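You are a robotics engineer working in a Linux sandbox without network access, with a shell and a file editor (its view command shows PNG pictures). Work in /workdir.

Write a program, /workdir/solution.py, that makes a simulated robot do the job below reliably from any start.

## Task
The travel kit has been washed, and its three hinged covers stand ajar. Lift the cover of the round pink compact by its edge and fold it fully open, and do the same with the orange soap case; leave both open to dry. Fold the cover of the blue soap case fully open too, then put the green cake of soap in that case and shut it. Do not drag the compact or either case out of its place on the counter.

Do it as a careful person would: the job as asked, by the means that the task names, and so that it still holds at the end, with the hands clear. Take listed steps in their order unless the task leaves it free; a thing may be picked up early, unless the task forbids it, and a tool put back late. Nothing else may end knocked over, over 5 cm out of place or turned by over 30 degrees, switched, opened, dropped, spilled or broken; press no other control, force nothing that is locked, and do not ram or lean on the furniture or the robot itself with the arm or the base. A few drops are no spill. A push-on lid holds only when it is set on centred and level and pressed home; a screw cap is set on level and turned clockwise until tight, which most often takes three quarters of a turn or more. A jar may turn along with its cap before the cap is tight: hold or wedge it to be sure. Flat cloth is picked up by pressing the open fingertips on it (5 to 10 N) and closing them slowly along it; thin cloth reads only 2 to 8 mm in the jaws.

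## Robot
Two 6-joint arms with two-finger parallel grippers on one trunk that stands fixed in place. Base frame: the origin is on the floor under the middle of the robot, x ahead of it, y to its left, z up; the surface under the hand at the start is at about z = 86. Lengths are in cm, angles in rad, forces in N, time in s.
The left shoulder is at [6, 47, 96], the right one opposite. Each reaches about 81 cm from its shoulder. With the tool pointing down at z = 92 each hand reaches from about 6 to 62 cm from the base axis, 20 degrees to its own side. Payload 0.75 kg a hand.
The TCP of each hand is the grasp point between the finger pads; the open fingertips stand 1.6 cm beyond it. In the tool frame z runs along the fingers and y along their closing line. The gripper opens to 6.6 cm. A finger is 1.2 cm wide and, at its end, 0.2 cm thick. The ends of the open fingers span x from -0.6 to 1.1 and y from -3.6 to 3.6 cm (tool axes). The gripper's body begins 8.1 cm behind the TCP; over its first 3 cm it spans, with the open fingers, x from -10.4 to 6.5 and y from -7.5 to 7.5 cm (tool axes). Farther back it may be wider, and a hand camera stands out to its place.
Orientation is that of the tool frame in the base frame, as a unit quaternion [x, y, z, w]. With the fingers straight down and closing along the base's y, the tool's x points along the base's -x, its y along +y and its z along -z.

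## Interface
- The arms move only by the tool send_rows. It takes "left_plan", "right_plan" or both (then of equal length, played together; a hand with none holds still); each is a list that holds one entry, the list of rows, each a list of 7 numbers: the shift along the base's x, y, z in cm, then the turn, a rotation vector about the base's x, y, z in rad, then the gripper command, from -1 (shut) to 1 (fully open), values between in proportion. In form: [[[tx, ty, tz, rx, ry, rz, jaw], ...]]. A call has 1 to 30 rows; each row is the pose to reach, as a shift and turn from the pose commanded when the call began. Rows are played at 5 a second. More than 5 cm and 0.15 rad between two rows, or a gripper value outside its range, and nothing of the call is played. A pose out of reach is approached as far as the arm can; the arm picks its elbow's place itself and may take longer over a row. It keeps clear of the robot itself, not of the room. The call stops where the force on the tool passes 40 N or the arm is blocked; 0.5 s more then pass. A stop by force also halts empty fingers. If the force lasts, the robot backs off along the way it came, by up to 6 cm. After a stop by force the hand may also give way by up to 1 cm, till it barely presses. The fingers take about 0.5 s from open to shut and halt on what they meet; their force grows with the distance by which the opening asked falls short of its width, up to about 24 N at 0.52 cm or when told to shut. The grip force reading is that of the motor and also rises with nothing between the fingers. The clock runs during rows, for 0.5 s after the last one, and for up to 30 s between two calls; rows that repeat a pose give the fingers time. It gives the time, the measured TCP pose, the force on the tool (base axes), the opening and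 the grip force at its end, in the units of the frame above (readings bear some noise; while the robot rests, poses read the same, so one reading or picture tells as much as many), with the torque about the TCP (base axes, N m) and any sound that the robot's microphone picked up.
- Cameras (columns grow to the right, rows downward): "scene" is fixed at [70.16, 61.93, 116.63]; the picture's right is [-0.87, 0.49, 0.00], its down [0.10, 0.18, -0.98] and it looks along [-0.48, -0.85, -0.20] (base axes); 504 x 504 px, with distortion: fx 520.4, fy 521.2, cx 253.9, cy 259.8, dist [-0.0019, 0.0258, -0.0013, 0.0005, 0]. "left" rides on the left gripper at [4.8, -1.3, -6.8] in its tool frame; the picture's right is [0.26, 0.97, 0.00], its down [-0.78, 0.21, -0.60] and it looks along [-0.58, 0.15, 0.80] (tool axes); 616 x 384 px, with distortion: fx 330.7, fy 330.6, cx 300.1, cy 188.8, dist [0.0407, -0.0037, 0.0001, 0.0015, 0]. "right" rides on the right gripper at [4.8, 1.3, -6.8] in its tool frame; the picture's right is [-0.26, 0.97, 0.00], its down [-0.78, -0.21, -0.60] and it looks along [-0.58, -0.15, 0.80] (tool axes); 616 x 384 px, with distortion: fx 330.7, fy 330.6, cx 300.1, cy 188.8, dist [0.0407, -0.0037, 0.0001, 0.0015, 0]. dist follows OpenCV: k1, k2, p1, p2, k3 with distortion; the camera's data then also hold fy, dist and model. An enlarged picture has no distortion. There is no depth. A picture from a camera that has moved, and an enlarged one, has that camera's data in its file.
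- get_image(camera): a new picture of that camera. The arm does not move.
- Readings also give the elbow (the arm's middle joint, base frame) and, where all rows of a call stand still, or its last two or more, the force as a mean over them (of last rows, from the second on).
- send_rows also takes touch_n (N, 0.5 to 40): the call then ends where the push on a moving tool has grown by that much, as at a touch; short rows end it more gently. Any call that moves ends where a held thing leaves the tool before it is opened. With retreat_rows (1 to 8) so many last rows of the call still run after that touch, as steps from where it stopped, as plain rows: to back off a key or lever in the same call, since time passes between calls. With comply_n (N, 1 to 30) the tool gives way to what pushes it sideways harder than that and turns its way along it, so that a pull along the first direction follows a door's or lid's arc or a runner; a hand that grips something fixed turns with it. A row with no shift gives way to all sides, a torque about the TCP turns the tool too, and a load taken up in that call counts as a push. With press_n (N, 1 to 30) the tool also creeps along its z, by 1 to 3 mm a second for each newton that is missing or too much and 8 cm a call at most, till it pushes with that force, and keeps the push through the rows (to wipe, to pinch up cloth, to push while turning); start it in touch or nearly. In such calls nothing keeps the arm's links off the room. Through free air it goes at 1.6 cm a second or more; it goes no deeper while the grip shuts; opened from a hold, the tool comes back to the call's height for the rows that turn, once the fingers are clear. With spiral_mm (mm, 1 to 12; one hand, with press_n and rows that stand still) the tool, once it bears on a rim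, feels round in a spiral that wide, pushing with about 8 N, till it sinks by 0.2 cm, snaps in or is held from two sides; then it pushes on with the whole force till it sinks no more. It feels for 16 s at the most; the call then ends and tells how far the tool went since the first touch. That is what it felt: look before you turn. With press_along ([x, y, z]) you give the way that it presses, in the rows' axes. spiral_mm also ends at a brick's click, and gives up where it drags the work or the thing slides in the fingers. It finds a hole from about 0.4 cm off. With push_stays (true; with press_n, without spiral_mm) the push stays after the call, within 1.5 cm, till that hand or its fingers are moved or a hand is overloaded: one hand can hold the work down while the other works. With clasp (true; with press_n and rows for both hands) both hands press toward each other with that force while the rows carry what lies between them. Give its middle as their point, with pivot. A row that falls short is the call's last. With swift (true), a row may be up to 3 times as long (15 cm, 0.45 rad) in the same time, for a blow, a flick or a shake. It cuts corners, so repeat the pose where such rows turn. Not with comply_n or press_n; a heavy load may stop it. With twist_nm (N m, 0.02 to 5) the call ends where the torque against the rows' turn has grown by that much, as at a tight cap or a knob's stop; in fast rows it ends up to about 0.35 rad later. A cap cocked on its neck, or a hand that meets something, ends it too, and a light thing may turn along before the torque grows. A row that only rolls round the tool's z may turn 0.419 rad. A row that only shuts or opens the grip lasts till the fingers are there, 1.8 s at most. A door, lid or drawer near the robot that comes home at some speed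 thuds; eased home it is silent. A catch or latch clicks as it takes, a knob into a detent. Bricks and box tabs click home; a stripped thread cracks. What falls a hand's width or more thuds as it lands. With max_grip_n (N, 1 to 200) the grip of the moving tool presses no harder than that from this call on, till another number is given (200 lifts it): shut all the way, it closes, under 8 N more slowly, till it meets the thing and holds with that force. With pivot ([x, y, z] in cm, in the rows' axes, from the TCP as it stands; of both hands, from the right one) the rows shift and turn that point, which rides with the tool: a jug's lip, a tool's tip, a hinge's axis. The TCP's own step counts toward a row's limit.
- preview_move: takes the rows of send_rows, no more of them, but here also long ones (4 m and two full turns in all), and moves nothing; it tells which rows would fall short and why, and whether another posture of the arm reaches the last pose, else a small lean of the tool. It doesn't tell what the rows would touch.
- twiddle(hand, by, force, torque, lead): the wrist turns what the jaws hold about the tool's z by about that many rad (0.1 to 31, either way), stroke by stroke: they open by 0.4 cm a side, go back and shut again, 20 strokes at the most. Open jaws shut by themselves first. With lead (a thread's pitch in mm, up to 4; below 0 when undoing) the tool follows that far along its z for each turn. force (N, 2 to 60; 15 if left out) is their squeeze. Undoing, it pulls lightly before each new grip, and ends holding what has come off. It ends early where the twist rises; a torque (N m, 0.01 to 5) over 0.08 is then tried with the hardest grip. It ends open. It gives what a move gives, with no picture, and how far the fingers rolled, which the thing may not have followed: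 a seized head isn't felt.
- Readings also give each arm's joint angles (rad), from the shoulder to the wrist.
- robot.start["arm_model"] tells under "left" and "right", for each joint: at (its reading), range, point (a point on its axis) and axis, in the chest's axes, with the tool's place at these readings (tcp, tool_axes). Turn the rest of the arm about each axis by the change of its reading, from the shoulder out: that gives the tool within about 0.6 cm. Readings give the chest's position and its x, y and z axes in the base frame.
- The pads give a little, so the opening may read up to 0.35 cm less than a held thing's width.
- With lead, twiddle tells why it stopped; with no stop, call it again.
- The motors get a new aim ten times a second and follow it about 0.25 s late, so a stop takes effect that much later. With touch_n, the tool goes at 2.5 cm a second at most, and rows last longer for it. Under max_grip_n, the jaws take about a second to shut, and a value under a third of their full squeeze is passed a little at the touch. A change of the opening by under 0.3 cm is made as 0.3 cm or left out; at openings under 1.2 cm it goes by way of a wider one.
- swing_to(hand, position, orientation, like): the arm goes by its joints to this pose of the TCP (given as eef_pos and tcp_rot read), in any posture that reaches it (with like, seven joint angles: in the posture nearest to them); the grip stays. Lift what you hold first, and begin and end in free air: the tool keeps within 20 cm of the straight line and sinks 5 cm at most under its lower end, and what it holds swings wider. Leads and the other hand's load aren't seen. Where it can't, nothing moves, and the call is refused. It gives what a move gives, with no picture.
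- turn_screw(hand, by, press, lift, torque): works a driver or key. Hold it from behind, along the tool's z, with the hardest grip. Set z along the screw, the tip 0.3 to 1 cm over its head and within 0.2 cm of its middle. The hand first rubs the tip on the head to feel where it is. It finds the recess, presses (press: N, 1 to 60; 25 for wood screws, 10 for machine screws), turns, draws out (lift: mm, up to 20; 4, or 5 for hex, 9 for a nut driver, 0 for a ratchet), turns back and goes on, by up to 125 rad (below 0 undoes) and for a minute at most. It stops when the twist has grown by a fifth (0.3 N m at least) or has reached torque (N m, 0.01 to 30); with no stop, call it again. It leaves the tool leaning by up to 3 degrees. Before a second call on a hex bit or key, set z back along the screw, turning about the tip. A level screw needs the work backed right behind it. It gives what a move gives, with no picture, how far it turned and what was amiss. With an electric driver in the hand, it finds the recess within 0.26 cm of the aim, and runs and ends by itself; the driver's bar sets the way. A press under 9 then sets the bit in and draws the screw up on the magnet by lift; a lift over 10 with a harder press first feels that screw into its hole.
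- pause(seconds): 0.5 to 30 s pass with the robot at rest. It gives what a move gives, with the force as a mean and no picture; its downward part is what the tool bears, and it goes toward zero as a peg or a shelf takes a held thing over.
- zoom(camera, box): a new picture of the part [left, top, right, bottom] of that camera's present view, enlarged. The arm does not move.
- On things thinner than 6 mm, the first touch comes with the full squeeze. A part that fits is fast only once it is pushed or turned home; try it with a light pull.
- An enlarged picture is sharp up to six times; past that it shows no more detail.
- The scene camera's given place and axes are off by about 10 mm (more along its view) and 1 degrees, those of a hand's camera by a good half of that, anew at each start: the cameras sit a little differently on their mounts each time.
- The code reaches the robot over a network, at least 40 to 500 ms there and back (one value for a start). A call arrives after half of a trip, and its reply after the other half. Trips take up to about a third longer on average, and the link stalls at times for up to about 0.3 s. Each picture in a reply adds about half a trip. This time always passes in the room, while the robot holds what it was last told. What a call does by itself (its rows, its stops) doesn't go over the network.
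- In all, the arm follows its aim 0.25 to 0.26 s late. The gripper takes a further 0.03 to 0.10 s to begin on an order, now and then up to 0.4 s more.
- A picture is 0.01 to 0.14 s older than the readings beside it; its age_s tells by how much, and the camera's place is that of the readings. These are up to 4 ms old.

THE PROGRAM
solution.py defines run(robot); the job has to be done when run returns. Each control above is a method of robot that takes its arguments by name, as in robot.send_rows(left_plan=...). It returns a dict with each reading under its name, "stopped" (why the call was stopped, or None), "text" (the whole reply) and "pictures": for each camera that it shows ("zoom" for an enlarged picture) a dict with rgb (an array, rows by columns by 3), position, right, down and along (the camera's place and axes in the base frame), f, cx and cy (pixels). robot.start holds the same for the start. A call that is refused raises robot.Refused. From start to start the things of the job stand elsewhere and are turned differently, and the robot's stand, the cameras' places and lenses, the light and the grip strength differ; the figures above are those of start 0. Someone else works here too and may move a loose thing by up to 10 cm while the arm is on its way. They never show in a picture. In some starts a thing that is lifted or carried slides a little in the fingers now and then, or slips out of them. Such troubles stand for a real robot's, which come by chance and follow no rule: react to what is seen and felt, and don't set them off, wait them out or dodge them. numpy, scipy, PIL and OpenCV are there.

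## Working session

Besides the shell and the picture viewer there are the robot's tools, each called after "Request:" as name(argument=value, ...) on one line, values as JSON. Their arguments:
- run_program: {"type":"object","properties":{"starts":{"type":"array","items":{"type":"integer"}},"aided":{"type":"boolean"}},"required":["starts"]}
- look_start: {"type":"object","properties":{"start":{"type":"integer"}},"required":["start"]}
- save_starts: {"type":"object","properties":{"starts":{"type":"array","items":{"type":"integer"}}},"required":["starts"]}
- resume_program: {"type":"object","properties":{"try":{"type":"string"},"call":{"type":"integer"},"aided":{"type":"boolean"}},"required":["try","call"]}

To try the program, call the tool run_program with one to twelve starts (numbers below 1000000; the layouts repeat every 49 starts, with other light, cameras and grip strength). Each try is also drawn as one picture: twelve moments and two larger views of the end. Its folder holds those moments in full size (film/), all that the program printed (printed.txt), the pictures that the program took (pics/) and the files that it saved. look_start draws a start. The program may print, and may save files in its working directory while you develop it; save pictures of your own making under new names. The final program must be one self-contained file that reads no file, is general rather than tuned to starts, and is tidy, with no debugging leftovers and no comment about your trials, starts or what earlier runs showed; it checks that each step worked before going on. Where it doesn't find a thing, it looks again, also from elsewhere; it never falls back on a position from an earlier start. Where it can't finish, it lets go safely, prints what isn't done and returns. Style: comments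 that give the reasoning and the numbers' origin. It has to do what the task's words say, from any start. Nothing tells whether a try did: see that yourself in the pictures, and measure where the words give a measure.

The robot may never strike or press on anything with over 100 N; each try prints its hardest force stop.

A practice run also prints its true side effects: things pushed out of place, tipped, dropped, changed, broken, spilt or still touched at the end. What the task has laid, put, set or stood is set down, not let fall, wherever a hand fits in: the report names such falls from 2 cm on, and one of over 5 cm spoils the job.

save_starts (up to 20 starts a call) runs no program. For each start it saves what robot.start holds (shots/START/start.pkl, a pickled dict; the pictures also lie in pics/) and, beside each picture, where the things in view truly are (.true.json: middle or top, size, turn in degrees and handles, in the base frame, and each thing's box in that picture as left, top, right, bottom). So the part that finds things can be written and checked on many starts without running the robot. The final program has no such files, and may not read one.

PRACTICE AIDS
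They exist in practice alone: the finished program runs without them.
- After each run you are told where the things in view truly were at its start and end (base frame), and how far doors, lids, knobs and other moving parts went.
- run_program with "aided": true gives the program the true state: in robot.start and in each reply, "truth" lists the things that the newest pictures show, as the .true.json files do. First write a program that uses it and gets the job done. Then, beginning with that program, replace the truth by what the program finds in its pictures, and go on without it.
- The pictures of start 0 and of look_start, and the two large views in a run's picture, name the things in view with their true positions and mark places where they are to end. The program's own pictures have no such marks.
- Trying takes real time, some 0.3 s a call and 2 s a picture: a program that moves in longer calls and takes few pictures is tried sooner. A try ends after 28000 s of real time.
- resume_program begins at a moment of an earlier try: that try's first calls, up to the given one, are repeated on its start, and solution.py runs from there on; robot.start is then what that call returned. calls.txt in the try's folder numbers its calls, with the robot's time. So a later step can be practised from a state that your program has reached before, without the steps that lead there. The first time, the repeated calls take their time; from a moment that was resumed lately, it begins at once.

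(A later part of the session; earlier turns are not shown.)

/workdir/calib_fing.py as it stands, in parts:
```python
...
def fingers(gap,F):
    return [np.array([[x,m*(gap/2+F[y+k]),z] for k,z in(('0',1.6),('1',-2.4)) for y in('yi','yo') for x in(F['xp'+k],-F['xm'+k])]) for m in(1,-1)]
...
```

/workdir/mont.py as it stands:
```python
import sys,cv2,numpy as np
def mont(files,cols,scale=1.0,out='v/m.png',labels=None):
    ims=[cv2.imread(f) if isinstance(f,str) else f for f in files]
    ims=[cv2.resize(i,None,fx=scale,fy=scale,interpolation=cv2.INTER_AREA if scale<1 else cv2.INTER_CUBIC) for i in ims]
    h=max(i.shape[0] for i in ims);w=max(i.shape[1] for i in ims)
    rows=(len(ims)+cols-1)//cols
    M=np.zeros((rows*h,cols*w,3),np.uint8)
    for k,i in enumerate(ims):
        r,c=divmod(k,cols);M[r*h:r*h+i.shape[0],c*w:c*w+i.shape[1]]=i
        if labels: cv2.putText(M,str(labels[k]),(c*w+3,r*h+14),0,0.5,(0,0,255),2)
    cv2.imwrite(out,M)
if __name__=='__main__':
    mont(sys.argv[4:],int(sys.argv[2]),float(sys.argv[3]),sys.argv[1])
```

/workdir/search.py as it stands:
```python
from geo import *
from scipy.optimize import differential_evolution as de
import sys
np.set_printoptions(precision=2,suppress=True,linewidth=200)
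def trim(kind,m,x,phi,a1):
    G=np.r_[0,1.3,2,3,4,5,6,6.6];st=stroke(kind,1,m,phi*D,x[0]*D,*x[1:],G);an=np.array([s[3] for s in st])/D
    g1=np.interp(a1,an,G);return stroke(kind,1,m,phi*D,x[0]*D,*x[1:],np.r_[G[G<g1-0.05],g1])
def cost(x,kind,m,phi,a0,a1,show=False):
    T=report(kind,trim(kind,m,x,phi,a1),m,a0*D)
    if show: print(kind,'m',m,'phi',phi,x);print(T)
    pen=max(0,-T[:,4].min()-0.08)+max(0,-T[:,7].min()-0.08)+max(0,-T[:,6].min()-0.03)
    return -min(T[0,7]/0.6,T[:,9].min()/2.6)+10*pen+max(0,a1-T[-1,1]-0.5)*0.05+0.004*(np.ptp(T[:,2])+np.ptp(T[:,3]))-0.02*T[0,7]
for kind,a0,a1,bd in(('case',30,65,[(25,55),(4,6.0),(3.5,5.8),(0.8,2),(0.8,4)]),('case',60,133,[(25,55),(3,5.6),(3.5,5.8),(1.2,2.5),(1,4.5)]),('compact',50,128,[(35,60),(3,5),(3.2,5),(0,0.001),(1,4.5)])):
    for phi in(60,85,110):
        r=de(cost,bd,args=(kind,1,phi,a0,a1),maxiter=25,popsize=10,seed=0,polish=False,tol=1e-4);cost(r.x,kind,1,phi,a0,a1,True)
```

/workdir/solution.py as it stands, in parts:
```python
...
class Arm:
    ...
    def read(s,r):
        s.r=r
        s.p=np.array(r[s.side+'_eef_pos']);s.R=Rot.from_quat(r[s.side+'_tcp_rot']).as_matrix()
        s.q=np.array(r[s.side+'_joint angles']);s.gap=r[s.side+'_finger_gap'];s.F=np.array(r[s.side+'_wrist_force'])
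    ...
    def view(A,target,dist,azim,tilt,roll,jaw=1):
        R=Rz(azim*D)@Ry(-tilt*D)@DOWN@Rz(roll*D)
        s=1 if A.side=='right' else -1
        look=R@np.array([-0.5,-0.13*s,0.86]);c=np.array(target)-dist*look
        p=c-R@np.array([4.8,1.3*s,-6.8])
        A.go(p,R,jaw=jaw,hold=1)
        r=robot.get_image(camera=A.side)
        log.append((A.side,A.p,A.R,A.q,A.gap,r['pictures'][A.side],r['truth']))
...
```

```bash
mkdir -p /workdir/src && cd /workdir
cat > src/10_base.py <<'EOF'
import cv2
import numpy as np
from scipy.ndimage import map_coordinates
from scipy.spatial.transform import Rotation

DEG = np.pi / 180
UP = np.array([0.0, 0.0, 1.0])
COUNTER = 86.0  # height of the counter, from the robot's description
SIDES = {"left": -1, "right": 1}


class GiveUp(Exception):
    """A step cannot be done."""


def turn(vector):
    return cv2.Rodrigues(np.asarray(vector, float))[0]


def turn_vector(matrix):
    return Rotation.from_matrix(matrix).as_rotvec()


def about_y(angle):
    c, s = np.cos(angle), np.sin(angle)
    return np.array([[c, 0, s], [0, 1, 0], [-s, 0, c]])


def about_z(angle):
    c, s = np.cos(angle), np.sin(angle)
    return np.array([[c, -s, 0], [s, c, 0], [0, 0, 1]])


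def unit(vector):
    return vector / np.linalg.norm(vector)


def axes(first, second):
    """A right-handed frame along `first`, its second axis as near to `second` as can be."""
    first = unit(first)
    second = unit(second - first * (second @ first))
    return np.c_[first, second, np.cross(first, second)]


def wrap(angle):
    return (angle + np.pi) % (2 * np.pi) - np.pi


# ---------------------------------------------------------------- arm and hand geometry
# Link lengths and joint ranges are those of robot.start["arm_model"]; the upper arm has a
# 6 cm crank at the elbow. Joints: waist, shoulder, elbow, forearm roll, wrist pitch, tool roll.

UPPER_ARM, FOREARM, WRIST_TO_TCP, CRANK = 30.594, 30.0, 19.97, np.arctan2(6, 30)
# The ranges are narrowed so that the arm is never quite stretched and the wrist never straight:
# the robot's own solver then has one posture to choose from.
JOINT_LOW = np.array([-2.9, -1.7, CRANK + 0.22, -2.95, 0.22, -2.95])
JOINT_HIGH = np.array([2.9, 1.17, 2.95, 2.95, 2.12, 2.95])


def shoulder(side):
    return np.array([6.0, -47.0 * SIDES[side], 96.0])


def forward(side, q):
    """Place and axes of the TCP at these joint angles."""
    s = SIDES[side]
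    waist = about_z(s * q[0])
    forearm = waist @ about_y(q[1] + q[2])
    tool = forearm @ about_z(s * q[3]) @ about_y(q[4]) @ about_z(s * q[5])
    elbow = shoulder(side) + UPPER_ARM * (waist @ about_y(q[1] + CRANK))[:, 2]
    return elbow + FOREARM * forearm[:, 2] + WRIST_TO_TCP * tool[:, 2], tool


def inverse(side, place, tool):
    """Joint angles for a TCP pose, elbow up. Out of reach, the elbow comes out below its range."""
    s = SIDES[side]
    wrist = place - WRIST_TO_TCP * tool[:, 2] - shoulder(side)
    heading = np.arctan2(wrist[1], wrist[0])
    cosine = (wrist @ wrist - UPPER_ARM ** 2 - FOREARM ** 2) / (2 * UPPER_ARM * FOREARM)
    bend = np.arccos(np.clip(cosine, -1, 1))
    lean = (np.arctan2(np.hypot(*wrist[:2]), wrist[2])
            - np.arctan2(FOREARM * np.sin(bend), UPPER_ARM + FOREARM * np.cos(bend)))
    m = (about_z(heading) @ about_y(lean + bend)).T @ tool
    return np.array([s * heading, lean - CRANK, bend + CRANK, s * np.arctan2(m[1, 2], m[0, 2]),
                     np.arccos(np.clip(m[2, 2], -1, 1)), s * np.arctan2(m[2, 1], -m[2, 0])])


def joint_margin(q):
    """How far (rad) these postures stay inside the joint ranges; below 0 they are unusable."""
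    return min(np.min(q - JOINT_LOW), np.min(JOINT_HIGH - q))


FULL_GAP, TIP = 6.6, 1.6  # widest opening; fingertips beyond the TCP


def finger_section(back):
    """A finger's cross-section `back` cm behind its tip, as measured in pictures of the hand:
    its two edges along the tool's x, and its inner and outer face beyond half the opening."""
    return (np.minimum(0.69 + 0.28 * back, 2.95), -np.minimum(0.3 + 0.36 * back, 2.8),
            0.02 + 0.095 * np.minimum(back, 4.6), np.minimum(0.15 + 0.47 * back, 2.65))


def finger_points(backs, across):
    high, low, inner, outer = finger_section(backs)
    return np.vstack([np.c_[low + (high - low) * share, face, TIP - backs]
                      for share in np.linspace(0, 1, across) for face in (inner, outer)])


def block_points(x0, x1, half_y, back0, back1):
    spans = ((x0, x1), (-half_y, half_y), (TIP - back1, TIP - back0))
    grid = np.meshgrid(*[np.linspace(a, b, int((b - a) / 2) + 2) for a, b in spans])
    return np.stack(grid, -1).reshape(-1, 3)


FINGER = finger_points(np.r_[np.arange(0, 5, 0.35), 5.5:9.5:1.0], 3)
# Behind the fingers: their rail, the motor and wrist, and a camera housing to either side.
HAND_BODY = np.vstack([block_points(-2, 2, 7.5, 9.4, 12), block_points(-3.7, 3.2, 3.5, 12, 23),
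                       block_points(2, 6.5, 2.8, 9.4, 11.8), block_points(-11, -3.7, 2.3, 11.2, 15)])


def both_fingers(points, gap):
    one = points + [0, gap / 2, 0]
    return [one, one * [1, -1, 1]]


def camera_mount(side):
    """The hand camera's nominal place and axes (right, down, along) in the tool frame."""
    s = SIDES[side]
    return (np.array([4.753, 1.263 * s, -6.82]),
            axes(np.array([-0.2561 * s, 0.9666, 0.0]), np.array([-0.7755, -0.2055 * s, -0.597])))
EOF
cat > src/20_things.py <<'EOF'


# ---------------------------------------------------------------- the things
# A thing's frame has its origin under its middle on the counter, x toward the hinge (across the
# soap) and y along the hinge (along the soap). Sizes are measured from outlines in pictures.

def ring(half_x, half_y, radius, z):
    """A rectangle with round corners at height z."""
    angle = np.repeat(np.arange(4), 6) * np.pi / 2 + np.tile(np.linspace(0, np.pi / 2, 6), 4)
    corner = np.repeat([[1, 1], [-1, 1], [-1, -1], [1, -1]], 6, 0) * [half_x - radius, half_y - radius]
    return np.c_[corner + radius * np.c_[np.cos(angle), np.sin(angle)], np.full(24, z)]


def slab(half_x, half_y, radius, z0, z1, lower_edge=0.0, upper_edge=0.0):
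    """Corner points of a rounded block; its lower and upper edges are rounded by the given radii."""
    rings = []
    for edge, z, inward in ((lower_edge, z0, 1), (upper_edge, z1, -1)):
        for angle in (0, np.pi / 4, np.pi / 2) if edge else (0,):
            inset = edge * (1 - np.sin(angle))
            rings.append(ring(half_x - inset, half_y - inset, max(radius - inset, 0.01),
                              z + inward * edge * (1 - np.cos(angle))))
    return np.vstack(rings)


def disc(radius, z0, z1):
    angle = np.arange(32) * np.pi / 16
    return np.vstack([np.c_[radius * np.cos(angle), radius * np.sin(angle), np.full(32, z)] for z in (z0, z1)])


def pillow():
    angle = np.arange(24) * np.pi / 12
    circle = np.c_[np.cos(angle), np.sin(angle)]
    outline = np.sign(circle) * np.abs(circle) ** (2 / 2.8) * [2.63, 4.0]
    levels = ((0.63, 0.15), (1, 0.85), (1, 1.9), (0.68, 2.45), (0.2, 2.62))
    return np.vstack([np.c_[outline * scale, np.full(24, z)] for scale, z in levels])


def box_distance(points, middle, half):
    beyond = np.abs(points - middle) - half
    return np.linalg.norm(np.maximum(beyond, 0), axis=-1) + np.minimum(beyond.max(-1), 0)


def disc_distance(points, middle, radius, half):
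    offset = points - middle
    return box_distance(np.c_[np.hypot(offset[:, 0], offset[:, 1]), offset[:, 2]], 0, (radius, half))


class Case:
    """A soap case: an open box of 6.8 x 10 x 3.2 with 0.2 walls, and a cover with a tab."""
    hinge, full_open = np.array([3.4, 0, 3.3]), 130 * DEG
    base = slab(3.4, 5, 1.23, 0.13, 3.12, lower_edge=0.48)
    cover = [slab(3.4, 5, 1.21, 0, 1.12, 0.52, 0.52) - [3.35, 0, 0], slab(0.5, 1.21, 0.1, 0.12, 0.4) - [6.85, 0, 0]]

    @staticmethod
    def base_distance(points):
        return np.maximum(box_distance(points, (0, 0, 1.6), (3.4, 5, 1.6)),
                          -box_distance(points, (0, 0, 5.3), (3.2, 4.8, 5)))

    @staticmethod
    def cover_distance(points):
        return np.minimum(box_distance(points, (-3.4, 0, 0.55), (3.4, 5, 0.55)),
                          box_distance(points, (-7.0, 0, 0.27), (0.45, 1.2, 0.2)))


class Compact:
    """The compact: two discs of 7 cm across."""
    hinge, full_open = np.array([3.5, 0, 1.1]), 125 * DEG
    base = disc(3.5, 0.13, 1.0)
    cover = [disc(3.45, 0, 0.56) - [3.45, 0, 0]]

    @staticmethod
    def base_distance(points):
        return disc_distance(points, (0, 0, 0.5), 3.5, 0.5)

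    @staticmethod
    def cover_distance(points):
        return disc_distance(points, (-3.5, 0, 0.3), 3.5, 0.3)


class Soap:
    """The cake of soap: a pillow of 5.2 x 8 x 2.6."""
    hinge, full_open = np.zeros(3), 0.0
    base, cover = pillow(), []

    @staticmethod
    def base_distance(points):
        return box_distance(points, (0, 0, 1.3), (1.8, 3.2, 0.5)) - 0.8


class Thing:
    """A thing of the job. Its pose is (x, y, heading of its frame, angle of its cover)."""

    def __init__(self, name, shape, hue, hue_width, saturation):
        self.name, self.shape = name, shape
        self.hue, self.hue_width, self.saturation = hue, hue_width, saturation
        self.pose = None

    def frame(self, pose=None):
        x, y, heading, _ = self.pose if pose is None else pose
        return np.array([x, y, COUNTER]), about_z(heading)

    def solids(self, angle):
        """The convex parts in the thing's frame, the base first."""
        return [self.shape.base] + [part @ about_y(angle).T + self.shape.hinge for part in self.shape.cover]

    def distance(self, points, angle=None):
        """Signed distance of points in the base frame from the thing."""
        origin, heading = self.frame()
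        local = (points - origin) @ heading
        distance = self.shape.base_distance(local)
        if self.shape.cover:
            in_cover = (local - self.shape.hinge) @ about_y(self.pose[3] if angle is None else angle)
            distance = np.minimum(distance, self.shape.cover_distance(in_cover))
        return distance
EOF
cat > src/30_vision.py <<'EOF'


# ---------------------------------------------------------------- pictures
# Things are measured by fitting their outline to the edge of their colour.

def inside(polygon, pixels, margin):
    """Which pixels lie in a convex polygon (in cv2.convexHull's order) or within a margin of it."""
    edge = np.roll(polygon, -1, 0) - polygon
    normal = np.c_[edge[:, 1], -edge[:, 0]] / (np.linalg.norm(edge, axis=1)[:, None] + 1e-9)
    return (pixels @ normal.T - (polygon * normal).sum(1)).max(1) < margin


def along_normals(image, pixels, normals, steps):
    where = pixels[:, None] + steps[None, :, None] * normals[:, None]
    return map_coordinates(image, [where[..., 1], where[..., 0]], order=1, mode="nearest")


def box_sums(profiles, width):
    """Means of the `width` samples up to, and of those after, each sample of the profiles' middle."""
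    total = np.cumsum(profiles, 1)
    return ((total[:, width:-width] - total[:, :-2 * width]) / width,
            (total[:, 2 * width:] - total[:, width:-width]) / width)


def peak(values, index):
    """Offset of the peaks at `index` in each row, from a parabola through their neighbours."""
    rows, index = np.arange(len(values)), np.clip(index, 1, values.shape[1] - 2)
    before, top, after = values[rows, index - 1], values[rows, index], values[rows, index + 1]
    return np.clip(0.5 * (before - after) / np.minimum(before - 2 * top + after, -1e-6), -1, 1)


def robust_step(slopes, offsets, scale, information, start):
    """The change of the parameters that best moves an outline by `offsets` pixels, under a prior
    centred on zero. Offsets far over `scale` count little. Also gives the outline's information."""
    step = np.zeros(len(start))
    for _ in range(6):
        # Neighbouring samples err alike, so each counts as if it were four times as uncertain.
        weights = 1 / (1 + ((offsets - slopes @ step) / scale) ** 2) / (2 * scale) ** 2
        gained = slopes.T @ (slopes * weights[:, None])
        step = np.linalg.solve(gained + information, slopes.T @ (weights * offsets) - information @ start)
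    return step, gained


class View:
    """A picture of a hand camera. `place` and `axes` are set to the best known camera pose."""

    def __init__(self, picture, side, gap):
        self.side, self.gap = side, gap
        self.focal = np.array([picture["f"], picture.get("fy", picture["f"])])
        self.centre = np.array([picture["cx"], picture["cy"]])
        self.distortion = picture.get("dist", np.zeros(5))
        place, mount = camera_mount(side)
        tool = axes(np.array(picture["right"]), np.array(picture["down"])) @ mount.T
        self.joints = inverse(side, np.array(picture["position"]) - tool @ place, tool)
        self.place, self.axes = place, mount

        # The counter is grey, so the nearly grey pixels give the colour cast.
        image = cv2.GaussianBlur(picture["rgb"].astype(np.float32), (0, 0), 0.7)
        some = image[::4, ::4].reshape(-1, 3)
        top = some.max(1)
        grey = some[(top > 50) & (top < 235) & (top - some.min(1) < 0.3 * top)]
        if len(grey) > 100:
            image /= np.median(grey / grey.mean(1, keepdims=True), axis=0).astype(np.float32)
        self.channels = red, green, blue = cv2.split(image)
        a, b = red - (green + blue) / 2, 0.866 * (green - blue)
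        self.value = image.max(2)
        self.hue = np.degrees(np.arctan2(b, a))
        self.saturation = np.hypot(a, b) / (self.value + 12)  # the 12 keeps dark noise colourless
        self.free = np.ones(self.value.shape, np.uint8)
        self.colours = {}

    def colour(self, thing):
        """How strongly each pixel has the thing's colour."""
        if thing not in self.colours:
            off = np.abs((self.hue - thing.hue + 180) % 360 - 180)
            self.colours[thing] = self.saturation * np.clip((thing.hue_width + 12 - off) / 12, 0, 1)
        return self.colours[thing]

    def pixels(self, points):
        local = (points - self.place) @ self.axes
        flat = local[:, :2] / np.maximum(local[:, 2:], 0.3)
        r2 = np.minimum((flat ** 2).sum(1, keepdims=True), 2.5)
        k1, k2, p1, p2, _ = self.distortion
        skew = 2 * flat[:, :1] * flat[:, 1:] * [p1, p2] + (r2 + 2 * flat ** 2) * [p2, p1]
        return (flat * (1 + k1 * r2 + k2 * r2 ** 2) + skew) * self.focal + self.centre

    def ground(self, pixel, height):
        """The point at this height that a pixel shows, or None above the horizon."""
        ray = self.axes @ np.r_[(pixel - self.centre) / self.focal, 1]
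        return self.place + ray * (height - self.place[2]) / ray[2] if ray[2] < -0.15 else None

    def hull(self, solid):
        return cv2.convexHull(self.pixels(solid).astype(np.float32))[:, 0]

    def hide(self, solids):
        """Mark what lies behind these convex solids as unseen."""
        for solid in solids:
            polygon = np.round(self.hull(solid)).astype(np.int32)
            cv2.fillConvexPoly(self.free, polygon, 0)
            cv2.polylines(self.free, [polygon], True, 0, 9)

    def sees(self, pixels):
        size = np.array(self.free.shape[::-1])
        column, row = np.clip(np.round(pixels), 0, size - 1).astype(int).T
        return ((pixels > 4) & (pixels < size - 5)).all(1) & (self.free[row, column] > 0)

    def outline(self, solids):
        """Points every 4 pixels on the joint outline of convex solids, with outward normals in
        the picture and the number of their solid."""
        corners = [self.pixels(solid) for solid in solids]
        hulls = [cv2.convexHull(c.astype(np.float32), returnPoints=False)[:, 0] for c in corners]
        found = []
        for k, (solid, corner, first) in enumerate(zip(solids, corners, hulls)):
            second = np.roll(first, -1)
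            edge = corner[second] - corner[first]
            length = np.linalg.norm(edge, axis=1) + 1e-9
            run = np.r_[0, np.cumsum(length)]
            at = np.linspace(0, run[-1], int(np.clip(run[-1] / 4, 4, 500)), endpoint=False) + 1e-6
            i = np.searchsorted(run, at) - 1
            share = ((at - run[i]) / length[i])[:, None]
            points = solid[first[i]] * (1 - share) + solid[second[i]] * share
            keep = np.ones(len(at), bool)
            for other in set(range(len(solids))) - {k}:
                keep &= ~inside(corners[other][hulls[other]], self.pixels(points), 2.5)
            found.append(np.c_[points, edge[i, 1] / length[i], -edge[i, 0] / length[i], np.full(len(at), k)][keep])
        found = np.vstack(found)
        return found[:, :3], found[:, 3:5], found[:, 5]

    def slopes(self, points, normals, motions):
        """Pixels that outline points move along their normals, for a unit of each motion."""
        now = self.pixels(points)
        return np.array([((self.pixels(points + 1e-4 * m) - now) * normals).sum(1) / 1e-4 for m in motions]).T

    def colour_edges(self, thing, pixels, normals, reach):
        """Where along the normals the thing's colour ends, and whether it does so at all."""
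        steps = np.arange(-reach - 3, reach + 3.1, 0.5)
        inner, outer = box_sums(along_normals(self.colour(thing), pixels, normals, steps), 5)
        drop = (inner - outer) / (inner + 0.15) * (inner > thing.saturation) * (outer < 0.7 * inner)
        drop *= 1 - 0.3 * (steps[5:-5] / (reach + 1)) ** 2  # of two edges, rather the nearer
        # Hue is blurred more than brightness: the steepest change nearby is the exact edge.
        rgb = np.stack([along_normals(channel, pixels, normals, steps) for channel in self.channels], -1)
        steep = np.linalg.norm(np.gradient(rgb, axis=1), axis=2)
        best = (steep * (np.abs(np.arange(len(steps)) - drop.argmax(1)[:, None] - 5.5) <= 3)).argmax(1)
        return steps[best] + 0.5 * peak(steep, best), drop.max(1) > 0.2


def rigid_motions(points, origin):
    return [*np.eye(3), *[np.cross(axis, points - origin) for axis in np.eye(3)]]


class Fit:
    """A thing's outline fitted to a view. `change` is how the thing appears moved from the frame
    (origin, heading) and cover angle that were expected: shift, turn vector, cover angle."""

    def __init__(self, view, thing, origin, heading, angle, spread, reaches=(14, 10, 7, 4, 3, 3)):
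        self.change, self.gained, self.quality, self.seen = np.zeros(7), np.zeros((7, 7)), 0.0, 0.0
        prior = np.linalg.inv(spread)
        for reach in reaches:
            place, frame = origin + self.change[:3], turn(self.change[3:6]) @ heading
            self.solids = [solid @ frame.T + place for solid in thing.solids(angle + self.change[6])]
            points, normals, part = view.outline(self.solids)
            pixels = view.pixels(points)
            visible = view.sees(pixels)
            if visible.sum() < 20:
                self.quality = 0.0
                return
            points, normals, part, pixels = points[visible], normals[visible], part[visible], pixels[visible]
            offsets, found = view.colour_edges(thing, pixels, normals, reach)
            swing = np.cross(frame[:, 1], points - place - frame @ thing.shape.hinge) * (part > 0)[:, None]
            slopes = view.slopes(points, normals, rigid_motions(points, place) + [swing])
            step, self.gained = robust_step(slopes[found], offsets[found], reach / 5, prior, self.change)
            self.change += step
            # Quality: the share of the visible outline that lies on an edge, to about a pixel.
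            self.quality = np.mean(found * np.exp(-0.5 * ((offsets - slopes @ step) / 1.0) ** 2))
            self.seen = visible.mean()


def guess_poses(view, thing, angles):
    """Likely poses of a thing in a view: for each patch of its colour, those headings and cover
    angles whose outline has that colour just inside it and not just outside."""
    mask = ((view.colour(thing) > thing.saturation) & (view.free > 0)).astype(np.uint8)
    _, _, stats, _ = cv2.connectedComponentsWithStats(cv2.morphologyEx(mask, cv2.MORPH_CLOSE, np.ones((5, 5))))
    guesses = []
    for left, top, width, height, area in sorted(stats[1:].tolist(), key=lambda s: -s[4])[:5]:
        middle = np.array([left + width / 2, top + height / 2])
        spot = view.ground(middle, COUNTER + 2.5)
        if spot is None:
            continue
        per_cm = view.focal[0] / max((spot - view.place) @ view.axes[:, 2], 5)
        if not 8 < area / per_cm ** 2 < 220:  # cm2: from the compact's rim to an open case
            continue
        # A window of 24 cm round the patch, at 4 pixels a cm.
        scale = 4 / per_cm
        warp = np.c_[np.eye(2) * scale, 48 - middle * scale]
        window = cv2.warpAffine(cv2.GaussianBlur(mask.astype(np.float32), (0, 0), 0.4 / scale), warp, (96, 96))
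        ranked = []
        for heading in np.arange(0, 360 if thing.shape.cover else 180, 15) * DEG:
            for angle in angles:
                hulls = [view.hull(solid @ about_z(heading).T + [*spot[:2], COUNTER]) * scale
                         for solid in thing.solids(angle)[:2]]
                corner = (np.vstack(hulls).min(0) + np.vstack(hulls).max(0)) / 2 - 36
                shape = np.zeros((72, 72), np.float32)
                for hull in hulls:
                    cv2.fillConvexPoly(shape, np.round((hull - corner) * 8).astype(np.int32), 1, shift=3)
                band = shape - cv2.blur(shape, (7, 7))
                _, match, _, at = cv2.minMaxLoc(cv2.matchTemplate(window, band, cv2.TM_CCORR))
                shift = (np.array(at) - warp[:, 2] - corner) / scale
                moved = view.ground(middle + shift, COUNTER + 2.5)
                if moved is not None:
                    ranked.append((match / np.linalg.norm(band), np.r_[moved[:2], heading, angle]))
        chosen = []
        for _, pose in sorted(ranked, key=lambda r: -r[0]):
            if len(chosen) < 5 and all(np.abs(wrap(pose[2:] - other[2:])).max() > 25 * DEG for other in chosen):
                chosen.append(pose)
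        guesses += chosen
    return guesses


# The last 4 cm of a finger as the hand camera sees it: tip and back corners in the tool frame.
FINGER_END = np.array([[x, y, z] for z, xs, ys in ((1.6, (0.69, -0.3), (0.02, 0.17)), (-2.4, (1.5, -1.72), (0.4, 1.9)))
                       for x in xs for y in ys])


def fit_fingers(view, spread):
    """The camera's error on its mount (shift, turn vector), from the dark fingers' outline.
    Also gives its information and the share of the outline that fits."""
    light = np.clip(view.value / np.median(view.value[:200, 230:390]), 0, 0.8)
    place, mount = camera_mount(view.side)
    error, prior = np.zeros(6), np.linalg.inv(spread)
    for reach in (50, 40, 25, 15, 8, 5, 3, 3):
        view.place, view.axes = place + error[:3], turn(error[3:]) @ mount
        points, normals, _ = view.outline(both_fingers(FINGER_END, view.gap))
        keep = (points[:, 2] > -1.3) & view.sees(view.pixels(points))
        points, normals = points[keep], normals[keep]
        width = int(max(3, 0.6 * reach))
        steps = np.arange(-reach - width / 2, reach + width / 2 + 0.1, 0.5)
        inner, outer = box_sums(along_normals(light, view.pixels(points), normals, steps), width)
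        best, found = (outer - inner).argmax(1), (outer - inner).max(1) > 0.06
        offsets = steps[best + width] + 0.25 + 0.5 * peak(outer - inner, best)
        slopes = -view.slopes(points, normals, rigid_motions(points, view.place))
        step, gained = robust_step(slopes[found], offsets[found], reach / 5, prior, error)
        error += step
    return error, gained, np.mean(found & (np.abs(offsets) < 1))
EOF
cat > src/40_world.py <<'EOF'


# ---------------------------------------------------------------- what is known
# The hands are not where their readings say. One Kalman filter therefore estimates, from all
# pictures, the things' poses together with each arm's errors: six joint offsets, the shift (3)
# and tilt (2) of its foot, and the shift (3) and turn (3) of its camera on the mount.

ARM_SPREAD = np.r_[np.array([0.8, 1, 1, 2.5, 2.5, 2.5]) * DEG, [0.4] * 3, [0.5 * DEG] * 2, [0.6] * 3, [0.5 * DEG] * 3]
# What that model leaves unexplained in one picture: shift, turn, cover angle.
VIEW_NOISE = np.diag(np.r_[[0.08] * 3, [0.4 * DEG] * 3, 0.7 * DEG] ** 2)
NEW_SPREAD = np.array([2.0, 2.0, 15 * DEG, 15 * DEG])  # of a pose that was only guessed
POSE_PARTS = [0, 1, 5, 6]  # where a pose's four numbers stand among those of a Fit
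GOOD_FIT = 0.55  # right fits reach 0.6 to 0.95


class World:
    def __init__(self):
        # Hue (degrees), its width and the least saturation, from pictures under many lights.
        self.compact = Thing("the pink compact", Compact, 338, 22, 0.10)
        self.orange = Thing("the orange case", Case, 27, 16, 0.20)
        self.blue = Thing("the blue case", Case, 221, 16, 0.20)
        self.soap = Thing("the soap", Soap, 135, 12, 0.12)
        self.things = [self.compact, self.orange, self.blue, self.soap]
        self.state = np.zeros(50)
        self.spread = np.diag(np.r_[ARM_SPREAD, ARM_SPREAD, np.tile(NEW_SPREAD, 4)] ** 2)
        self.slot = {"left": slice(0, 17), "right": slice(17, 34)}
        self.slot.update({thing: slice(34 + 4 * k, 38 + 4 * k) for k, thing in enumerate(self.things)})

    def tool_pose(self, side, q, errors=None):
        """The true pose of the TCP at these joint readings."""
        errors = self.state[self.slot[side]] if errors is None else errors
        place, tool = forward(side, q + errors[:6])
        tilt = turn([*errors[9:11], 0])
        return tilt @ (place - shoulder(side)) + shoulder(side) + errors[6:9], tilt @ tool

    def joints(self, side, place, tool):
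        """The joint readings at which the TCP truly has this pose."""
        errors = self.state[self.slot[side]]
        tilt = turn([*errors[9:11], 0])
        place = (place - shoulder(side) - errors[6:9]) @ tilt + shoulder(side)
        return inverse(side, place, tilt.T @ tool) - errors[:6]

    def camera_pose(self, side, q, errors=None):
        errors = self.state[self.slot[side]] if errors is None else errors
        place, tool = self.tool_pose(side, q, errors)
        offset, mount = camera_mount(side)
        return place + tool @ (offset + errors[11:14]), tool @ turn(errors[14:]) @ mount

    def set_camera(self, view):
        """Give a view its best known camera pose, and mask its fingers."""
        view.place, view.axes = self.camera_pose(view.side, view.joints)
        place, tool = self.tool_pose(view.side, view.joints)
        view.free[:] = 1
        view.hide([finger @ tool.T + place for finger in both_fingers(finger_points(np.array([0, 6.0]), 2), view.gap)])

    def update(self, effect, noise, change, gained):
        """Take in a fit that had `effect @ spread @ effect.T + noise` as its prior."""
        prior = np.linalg.inv(effect @ self.spread @ effect.T + noise)
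        gain = self.spread @ effect.T @ prior
        self.state += gain @ change
        self.spread -= gain @ (np.linalg.inv(prior) - np.linalg.inv(prior + gained)) @ gain.T
        for thing in self.things:
            if thing.pose is not None:
                thing.pose = self.state[self.slot[thing]].copy()

    def learn_mount(self, view):
        """Calibrate a camera on its fingers, before any thing was measured with it."""
        effect = np.eye(len(self.state))[self.slot[view.side]][11:]
        noise = np.diag(np.r_[[0.05] * 3, [0.2 * DEG] * 3] ** 2)
        error, gained, quality = fit_fingers(view, effect @ self.spread @ effect.T + noise)
        if quality > 0.7:
            self.update(effect, noise, error - effect @ self.state, gained)
        return quality > 0.7

    def reset(self, thing, pose, spread=NEW_SPREAD):
        """Forget all about a thing but this rough pose."""
        slot = self.slot[thing]
        thing.pose = self.state[slot] = np.array(pose, float)
        self.spread[slot, :] = self.spread[:, slot] = 0
        self.spread[slot, slot] = np.diag(spread ** 2)

    def arm_effect(self, view, origin):
        """How each of the arm's errors makes a thing at `origin` appear shifted and turned."""
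        effect = np.zeros((7, len(self.state)))
        slot = self.slot[view.side]
        for k, nudge in enumerate(np.eye(17) * 1e-4):
            place, frame = self.camera_pose(view.side, view.joints, self.state[slot] + nudge)
            back = view.axes @ frame.T
            effect[:6, slot.start + k] = np.r_[back @ (origin - place) + view.place - origin, turn_vector(back)] / 1e-4
        return effect

    def track(self, view, thing):
        """Refine a thing's pose if the view shows it where it was believed to be."""
        origin, heading = thing.frame()
        effect = self.arm_effect(view, origin)
        effect[POSE_PARTS, self.slot[thing]] = np.eye(4)
        spread = effect @ self.spread @ effect.T + VIEW_NOISE
        fit = Fit(view, thing, origin, heading, thing.pose[3], spread)
        # 30 is far out for a chi-square of seven numbers: the thing has moved, or this is not it.
        if fit.quality < GOOD_FIT or fit.seen < 0.5 or fit.change @ np.linalg.solve(spread, fit.change) > 30:
            return None
        self.update(effect, VIEW_NOISE, fit.change, fit.gained)
        self.set_camera(view)
        return fit

    def candidates(self, view, thing):
        """All fits of a thing anywhere in a view, with their poses, the best first."""
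        found = []
        angles = np.arange(0, thing.shape.full_open + 0.1, 16 * DEG)
        for pose in guess_poses(view, thing, angles):
            origin, heading = thing.frame(pose)
            effect = self.arm_effect(view, origin)
            own = np.zeros((7, 4))
            own[POSE_PARTS, range(4)] = NEW_SPREAD
            spread = effect @ self.spread @ effect.T + VIEW_NOISE + own @ own.T
            fit = Fit(view, thing, origin, heading, pose[3], spread)
            scaled = np.linalg.solve(spread, fit.change)
            if fit.seen > 0.5 and fit.change @ scaled < 30:
                found.append((fit, pose + NEW_SPREAD * (own.T @ scaled)))
        return sorted(found, key=lambda f: -f[0].quality)
EOF
cat > tfind.py <<'EOF'
import pickle,sys,time,glob
exec(''.join(open(f).read() for f in sorted(glob.glob('src/[1-4]*.py'))))
np.set_printoptions(precision=2,suppress=True,linewidth=200)
L=pickle.load(open('layouts.pkl','rb'));out=[]
for s in range(int(sys.argv[1]),int(sys.argv[2])):
    st=pickle.load(open(f'shots/{s}/start.pkl','rb'));W=World();o=L[s%49]
    for side in SIDES:
        v=View(st['pictures'][side],side,6.6);ok=W.learn_mount(v);W.set_camera(v)
        for k,a in(('compact',50),('orange',29.8),('blue',29.8),('soap',0)):
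            th=getattr(W,k);t=time.time();c=W.candidates(v,th);tr=np.array([*o[k][:2],(o[k][2]+90)*DEG,a*DEG])
            org,hd=th.frame(tr);pts=v.outline([x@hd.T+org for x in th.solids(a*DEG)])[0];vis=v.sees(v.pixels(pts)).mean()
            rec=[]
            for f,p in c:
                e=p-tr;e[2]=wrap(e[2]) if k!='soap' else wrap(2*e[2])/2
                rec.append((f.quality,f.seen,np.hypot(*e[:2]),e[2]/DEG,e[3]/DEG))
            out.append((s,side,k,ok,vis,rec,time.time()-t))
pickle.dump(out,open(f'/tmp/find{sys.argv[1]}.pkl','wb'))
EOF
cat > tfind2.py <<'EOF'
import pickle,numpy as np
out=pickle.load(open('/tmp/find0.pkl','rb'))+pickle.load(open('/tmp/find30.pkl','rb'))
print('mount ok',np.mean([o[3] for o in out]),'time',np.mean([o[6] for o in out]))
for k in('compact','orange','blue','soap'):
    R=[];F=[];A=[];miss=[];wrong=[]
    for s,side,kk,ok,vis,rec,t in out:
        if kk!=k: continue
        right=[r[0] for r in rec if r[2]<5 and abs(r[3])<15 and abs(r[4])<15];amb=[r[0] for r in rec if r[2]<5 and not(abs(r[3])<15 and abs(r[4])<15)];far=[r[0] for r in rec if r[2]>=5]
        if far:F.append((round(max(far),2),s,side))
        if vis>0.85:
            R.append(max(right,default=0));A.append(max(amb,default=0))
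            if R[-1]<0.55: miss.append((s,side,round(R[-1],2)))
        if amb and max(amb)>max(right+[0.5]): wrong.append((s,side,round(vis,2),round(max(right,default=0),2),np.round([r for r in rec if r[0]==max(amb)][0],2).tolist()))
    print(k,len(R),'right q',np.percentile(R,[0,10,50,90]).round(2),'amb',np.percentile(A,[50,90,100]).round(2),'far',sorted(F)[::-1][:5]);print('  miss',miss);print('  wrong',wrong)
EOF
export OMP_NUM_THREADS=1 OPENBLAS_NUM_THREADS=1; time (python3 tfind.py 0 30 & python3 tfind.py 30 60; wait); python3 tfind2.py | sed 's/np.float64//g'
```

```text
mount ok 1.0 time 0.3252632146080335
compact 36 right q [0.54 0.61 0.73 0.94] amb [0.56 0.73 0.84] far [((0.39), 12, 'left'), ((0.35), 2, 'right'), ((0.34), 18, 'right'), ((0.33), 38, 'right'), ((0.32), 51, 'right')]
  miss [(44, 'right', (0.54))]
  wrong [(34, 'right', (1.0), (0.73), [0.84, 1.0, 1.79, -80.71, -46.29]), (36, 'right', (1.0), (0.65), [0.76, 0.68, 2.57, 170.52, 18.14]), (43, 'right', (1.0), (0.78), [0.82, 1.0, 0.45, 27.8, -48.46]), (44, 'right', (0.9), (0.54), [0.69, 1.0, 3.76, 17.78, -56.59]), (52, 'right', (1.0), (0.71), [0.73, 1.0, 3.53, 134.67, -45.01]), (58, 'right', (0.82), (0.9), [0.99, 1.0, 0.97, 72.99, -50.0])]
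orange 41 right q [0.   0.87 0.98 0.98] amb [0.69 0.75 0.79] far [((0.87), 27, 'left'), ((0.86), 38, 'left'), ((0.84), 2, 'left'), ((0.83), 42, 'left'), ((0.81), 51, 'left')]
  miss [(1, 'left', 0)]
  wrong [(1, 'left', (1.0), 0, [0.65, 1.0, 0.43, -178.49, -22.19])]
blue 12 right q [0.   0.71 0.89 0.96] amb [0.54 0.73 0.77] far [((0.76), 21, 'right'), ((0.73), 37, 'left'), ((0.72), 7, 'right'), ((0.68), 53, 'right'), ((0.68), 23, 'right')]
  miss [(2, 'left', 0)]
  wrong [(6, 'left', (0.51), 0, [0.62, 0.64, 3.18, -92.5, 34.2]), (6, 'right', (0.3), 0, [0.69, 0.54, 4.31, 89.31, -27.26]), (37, 'left', (0.65), 0, [0.87, 0.55, 2.37, -4.91, 17.26]), (39, 'right', (0.46), 0, [0.59, 0.59, 2.17, 1.82, 103.84]), (55, 'left', (0.71), (0.92), [0.95, 0.68, 1.28, -2.98, -20.63]), (58, 'right', (0.42), 0, [0.89, 0.69, 2.07, 175.5, -42.77])]
soap 11 right q [0.89 0.89 0.94 0.96] amb [0.31 0.37 0.41] far [((0.57), 20, 'right'), ((0.55), 10, 'right'), ((0.54), 53, 'right'), ((0.53), 59, 'right'), ((0.53), 52, 'right')]
  miss []
  wrong [(0, 'left', (0.35), 0, [0.56, 0.54, 2.5, 70.31, 0.0]), (12, 'left', (0.5), 0, [0.65, 0.51, 0.37, 74.32, 0.0])]
real	1m21.429s
user	2m38.921s
sys	0m0.466s
```

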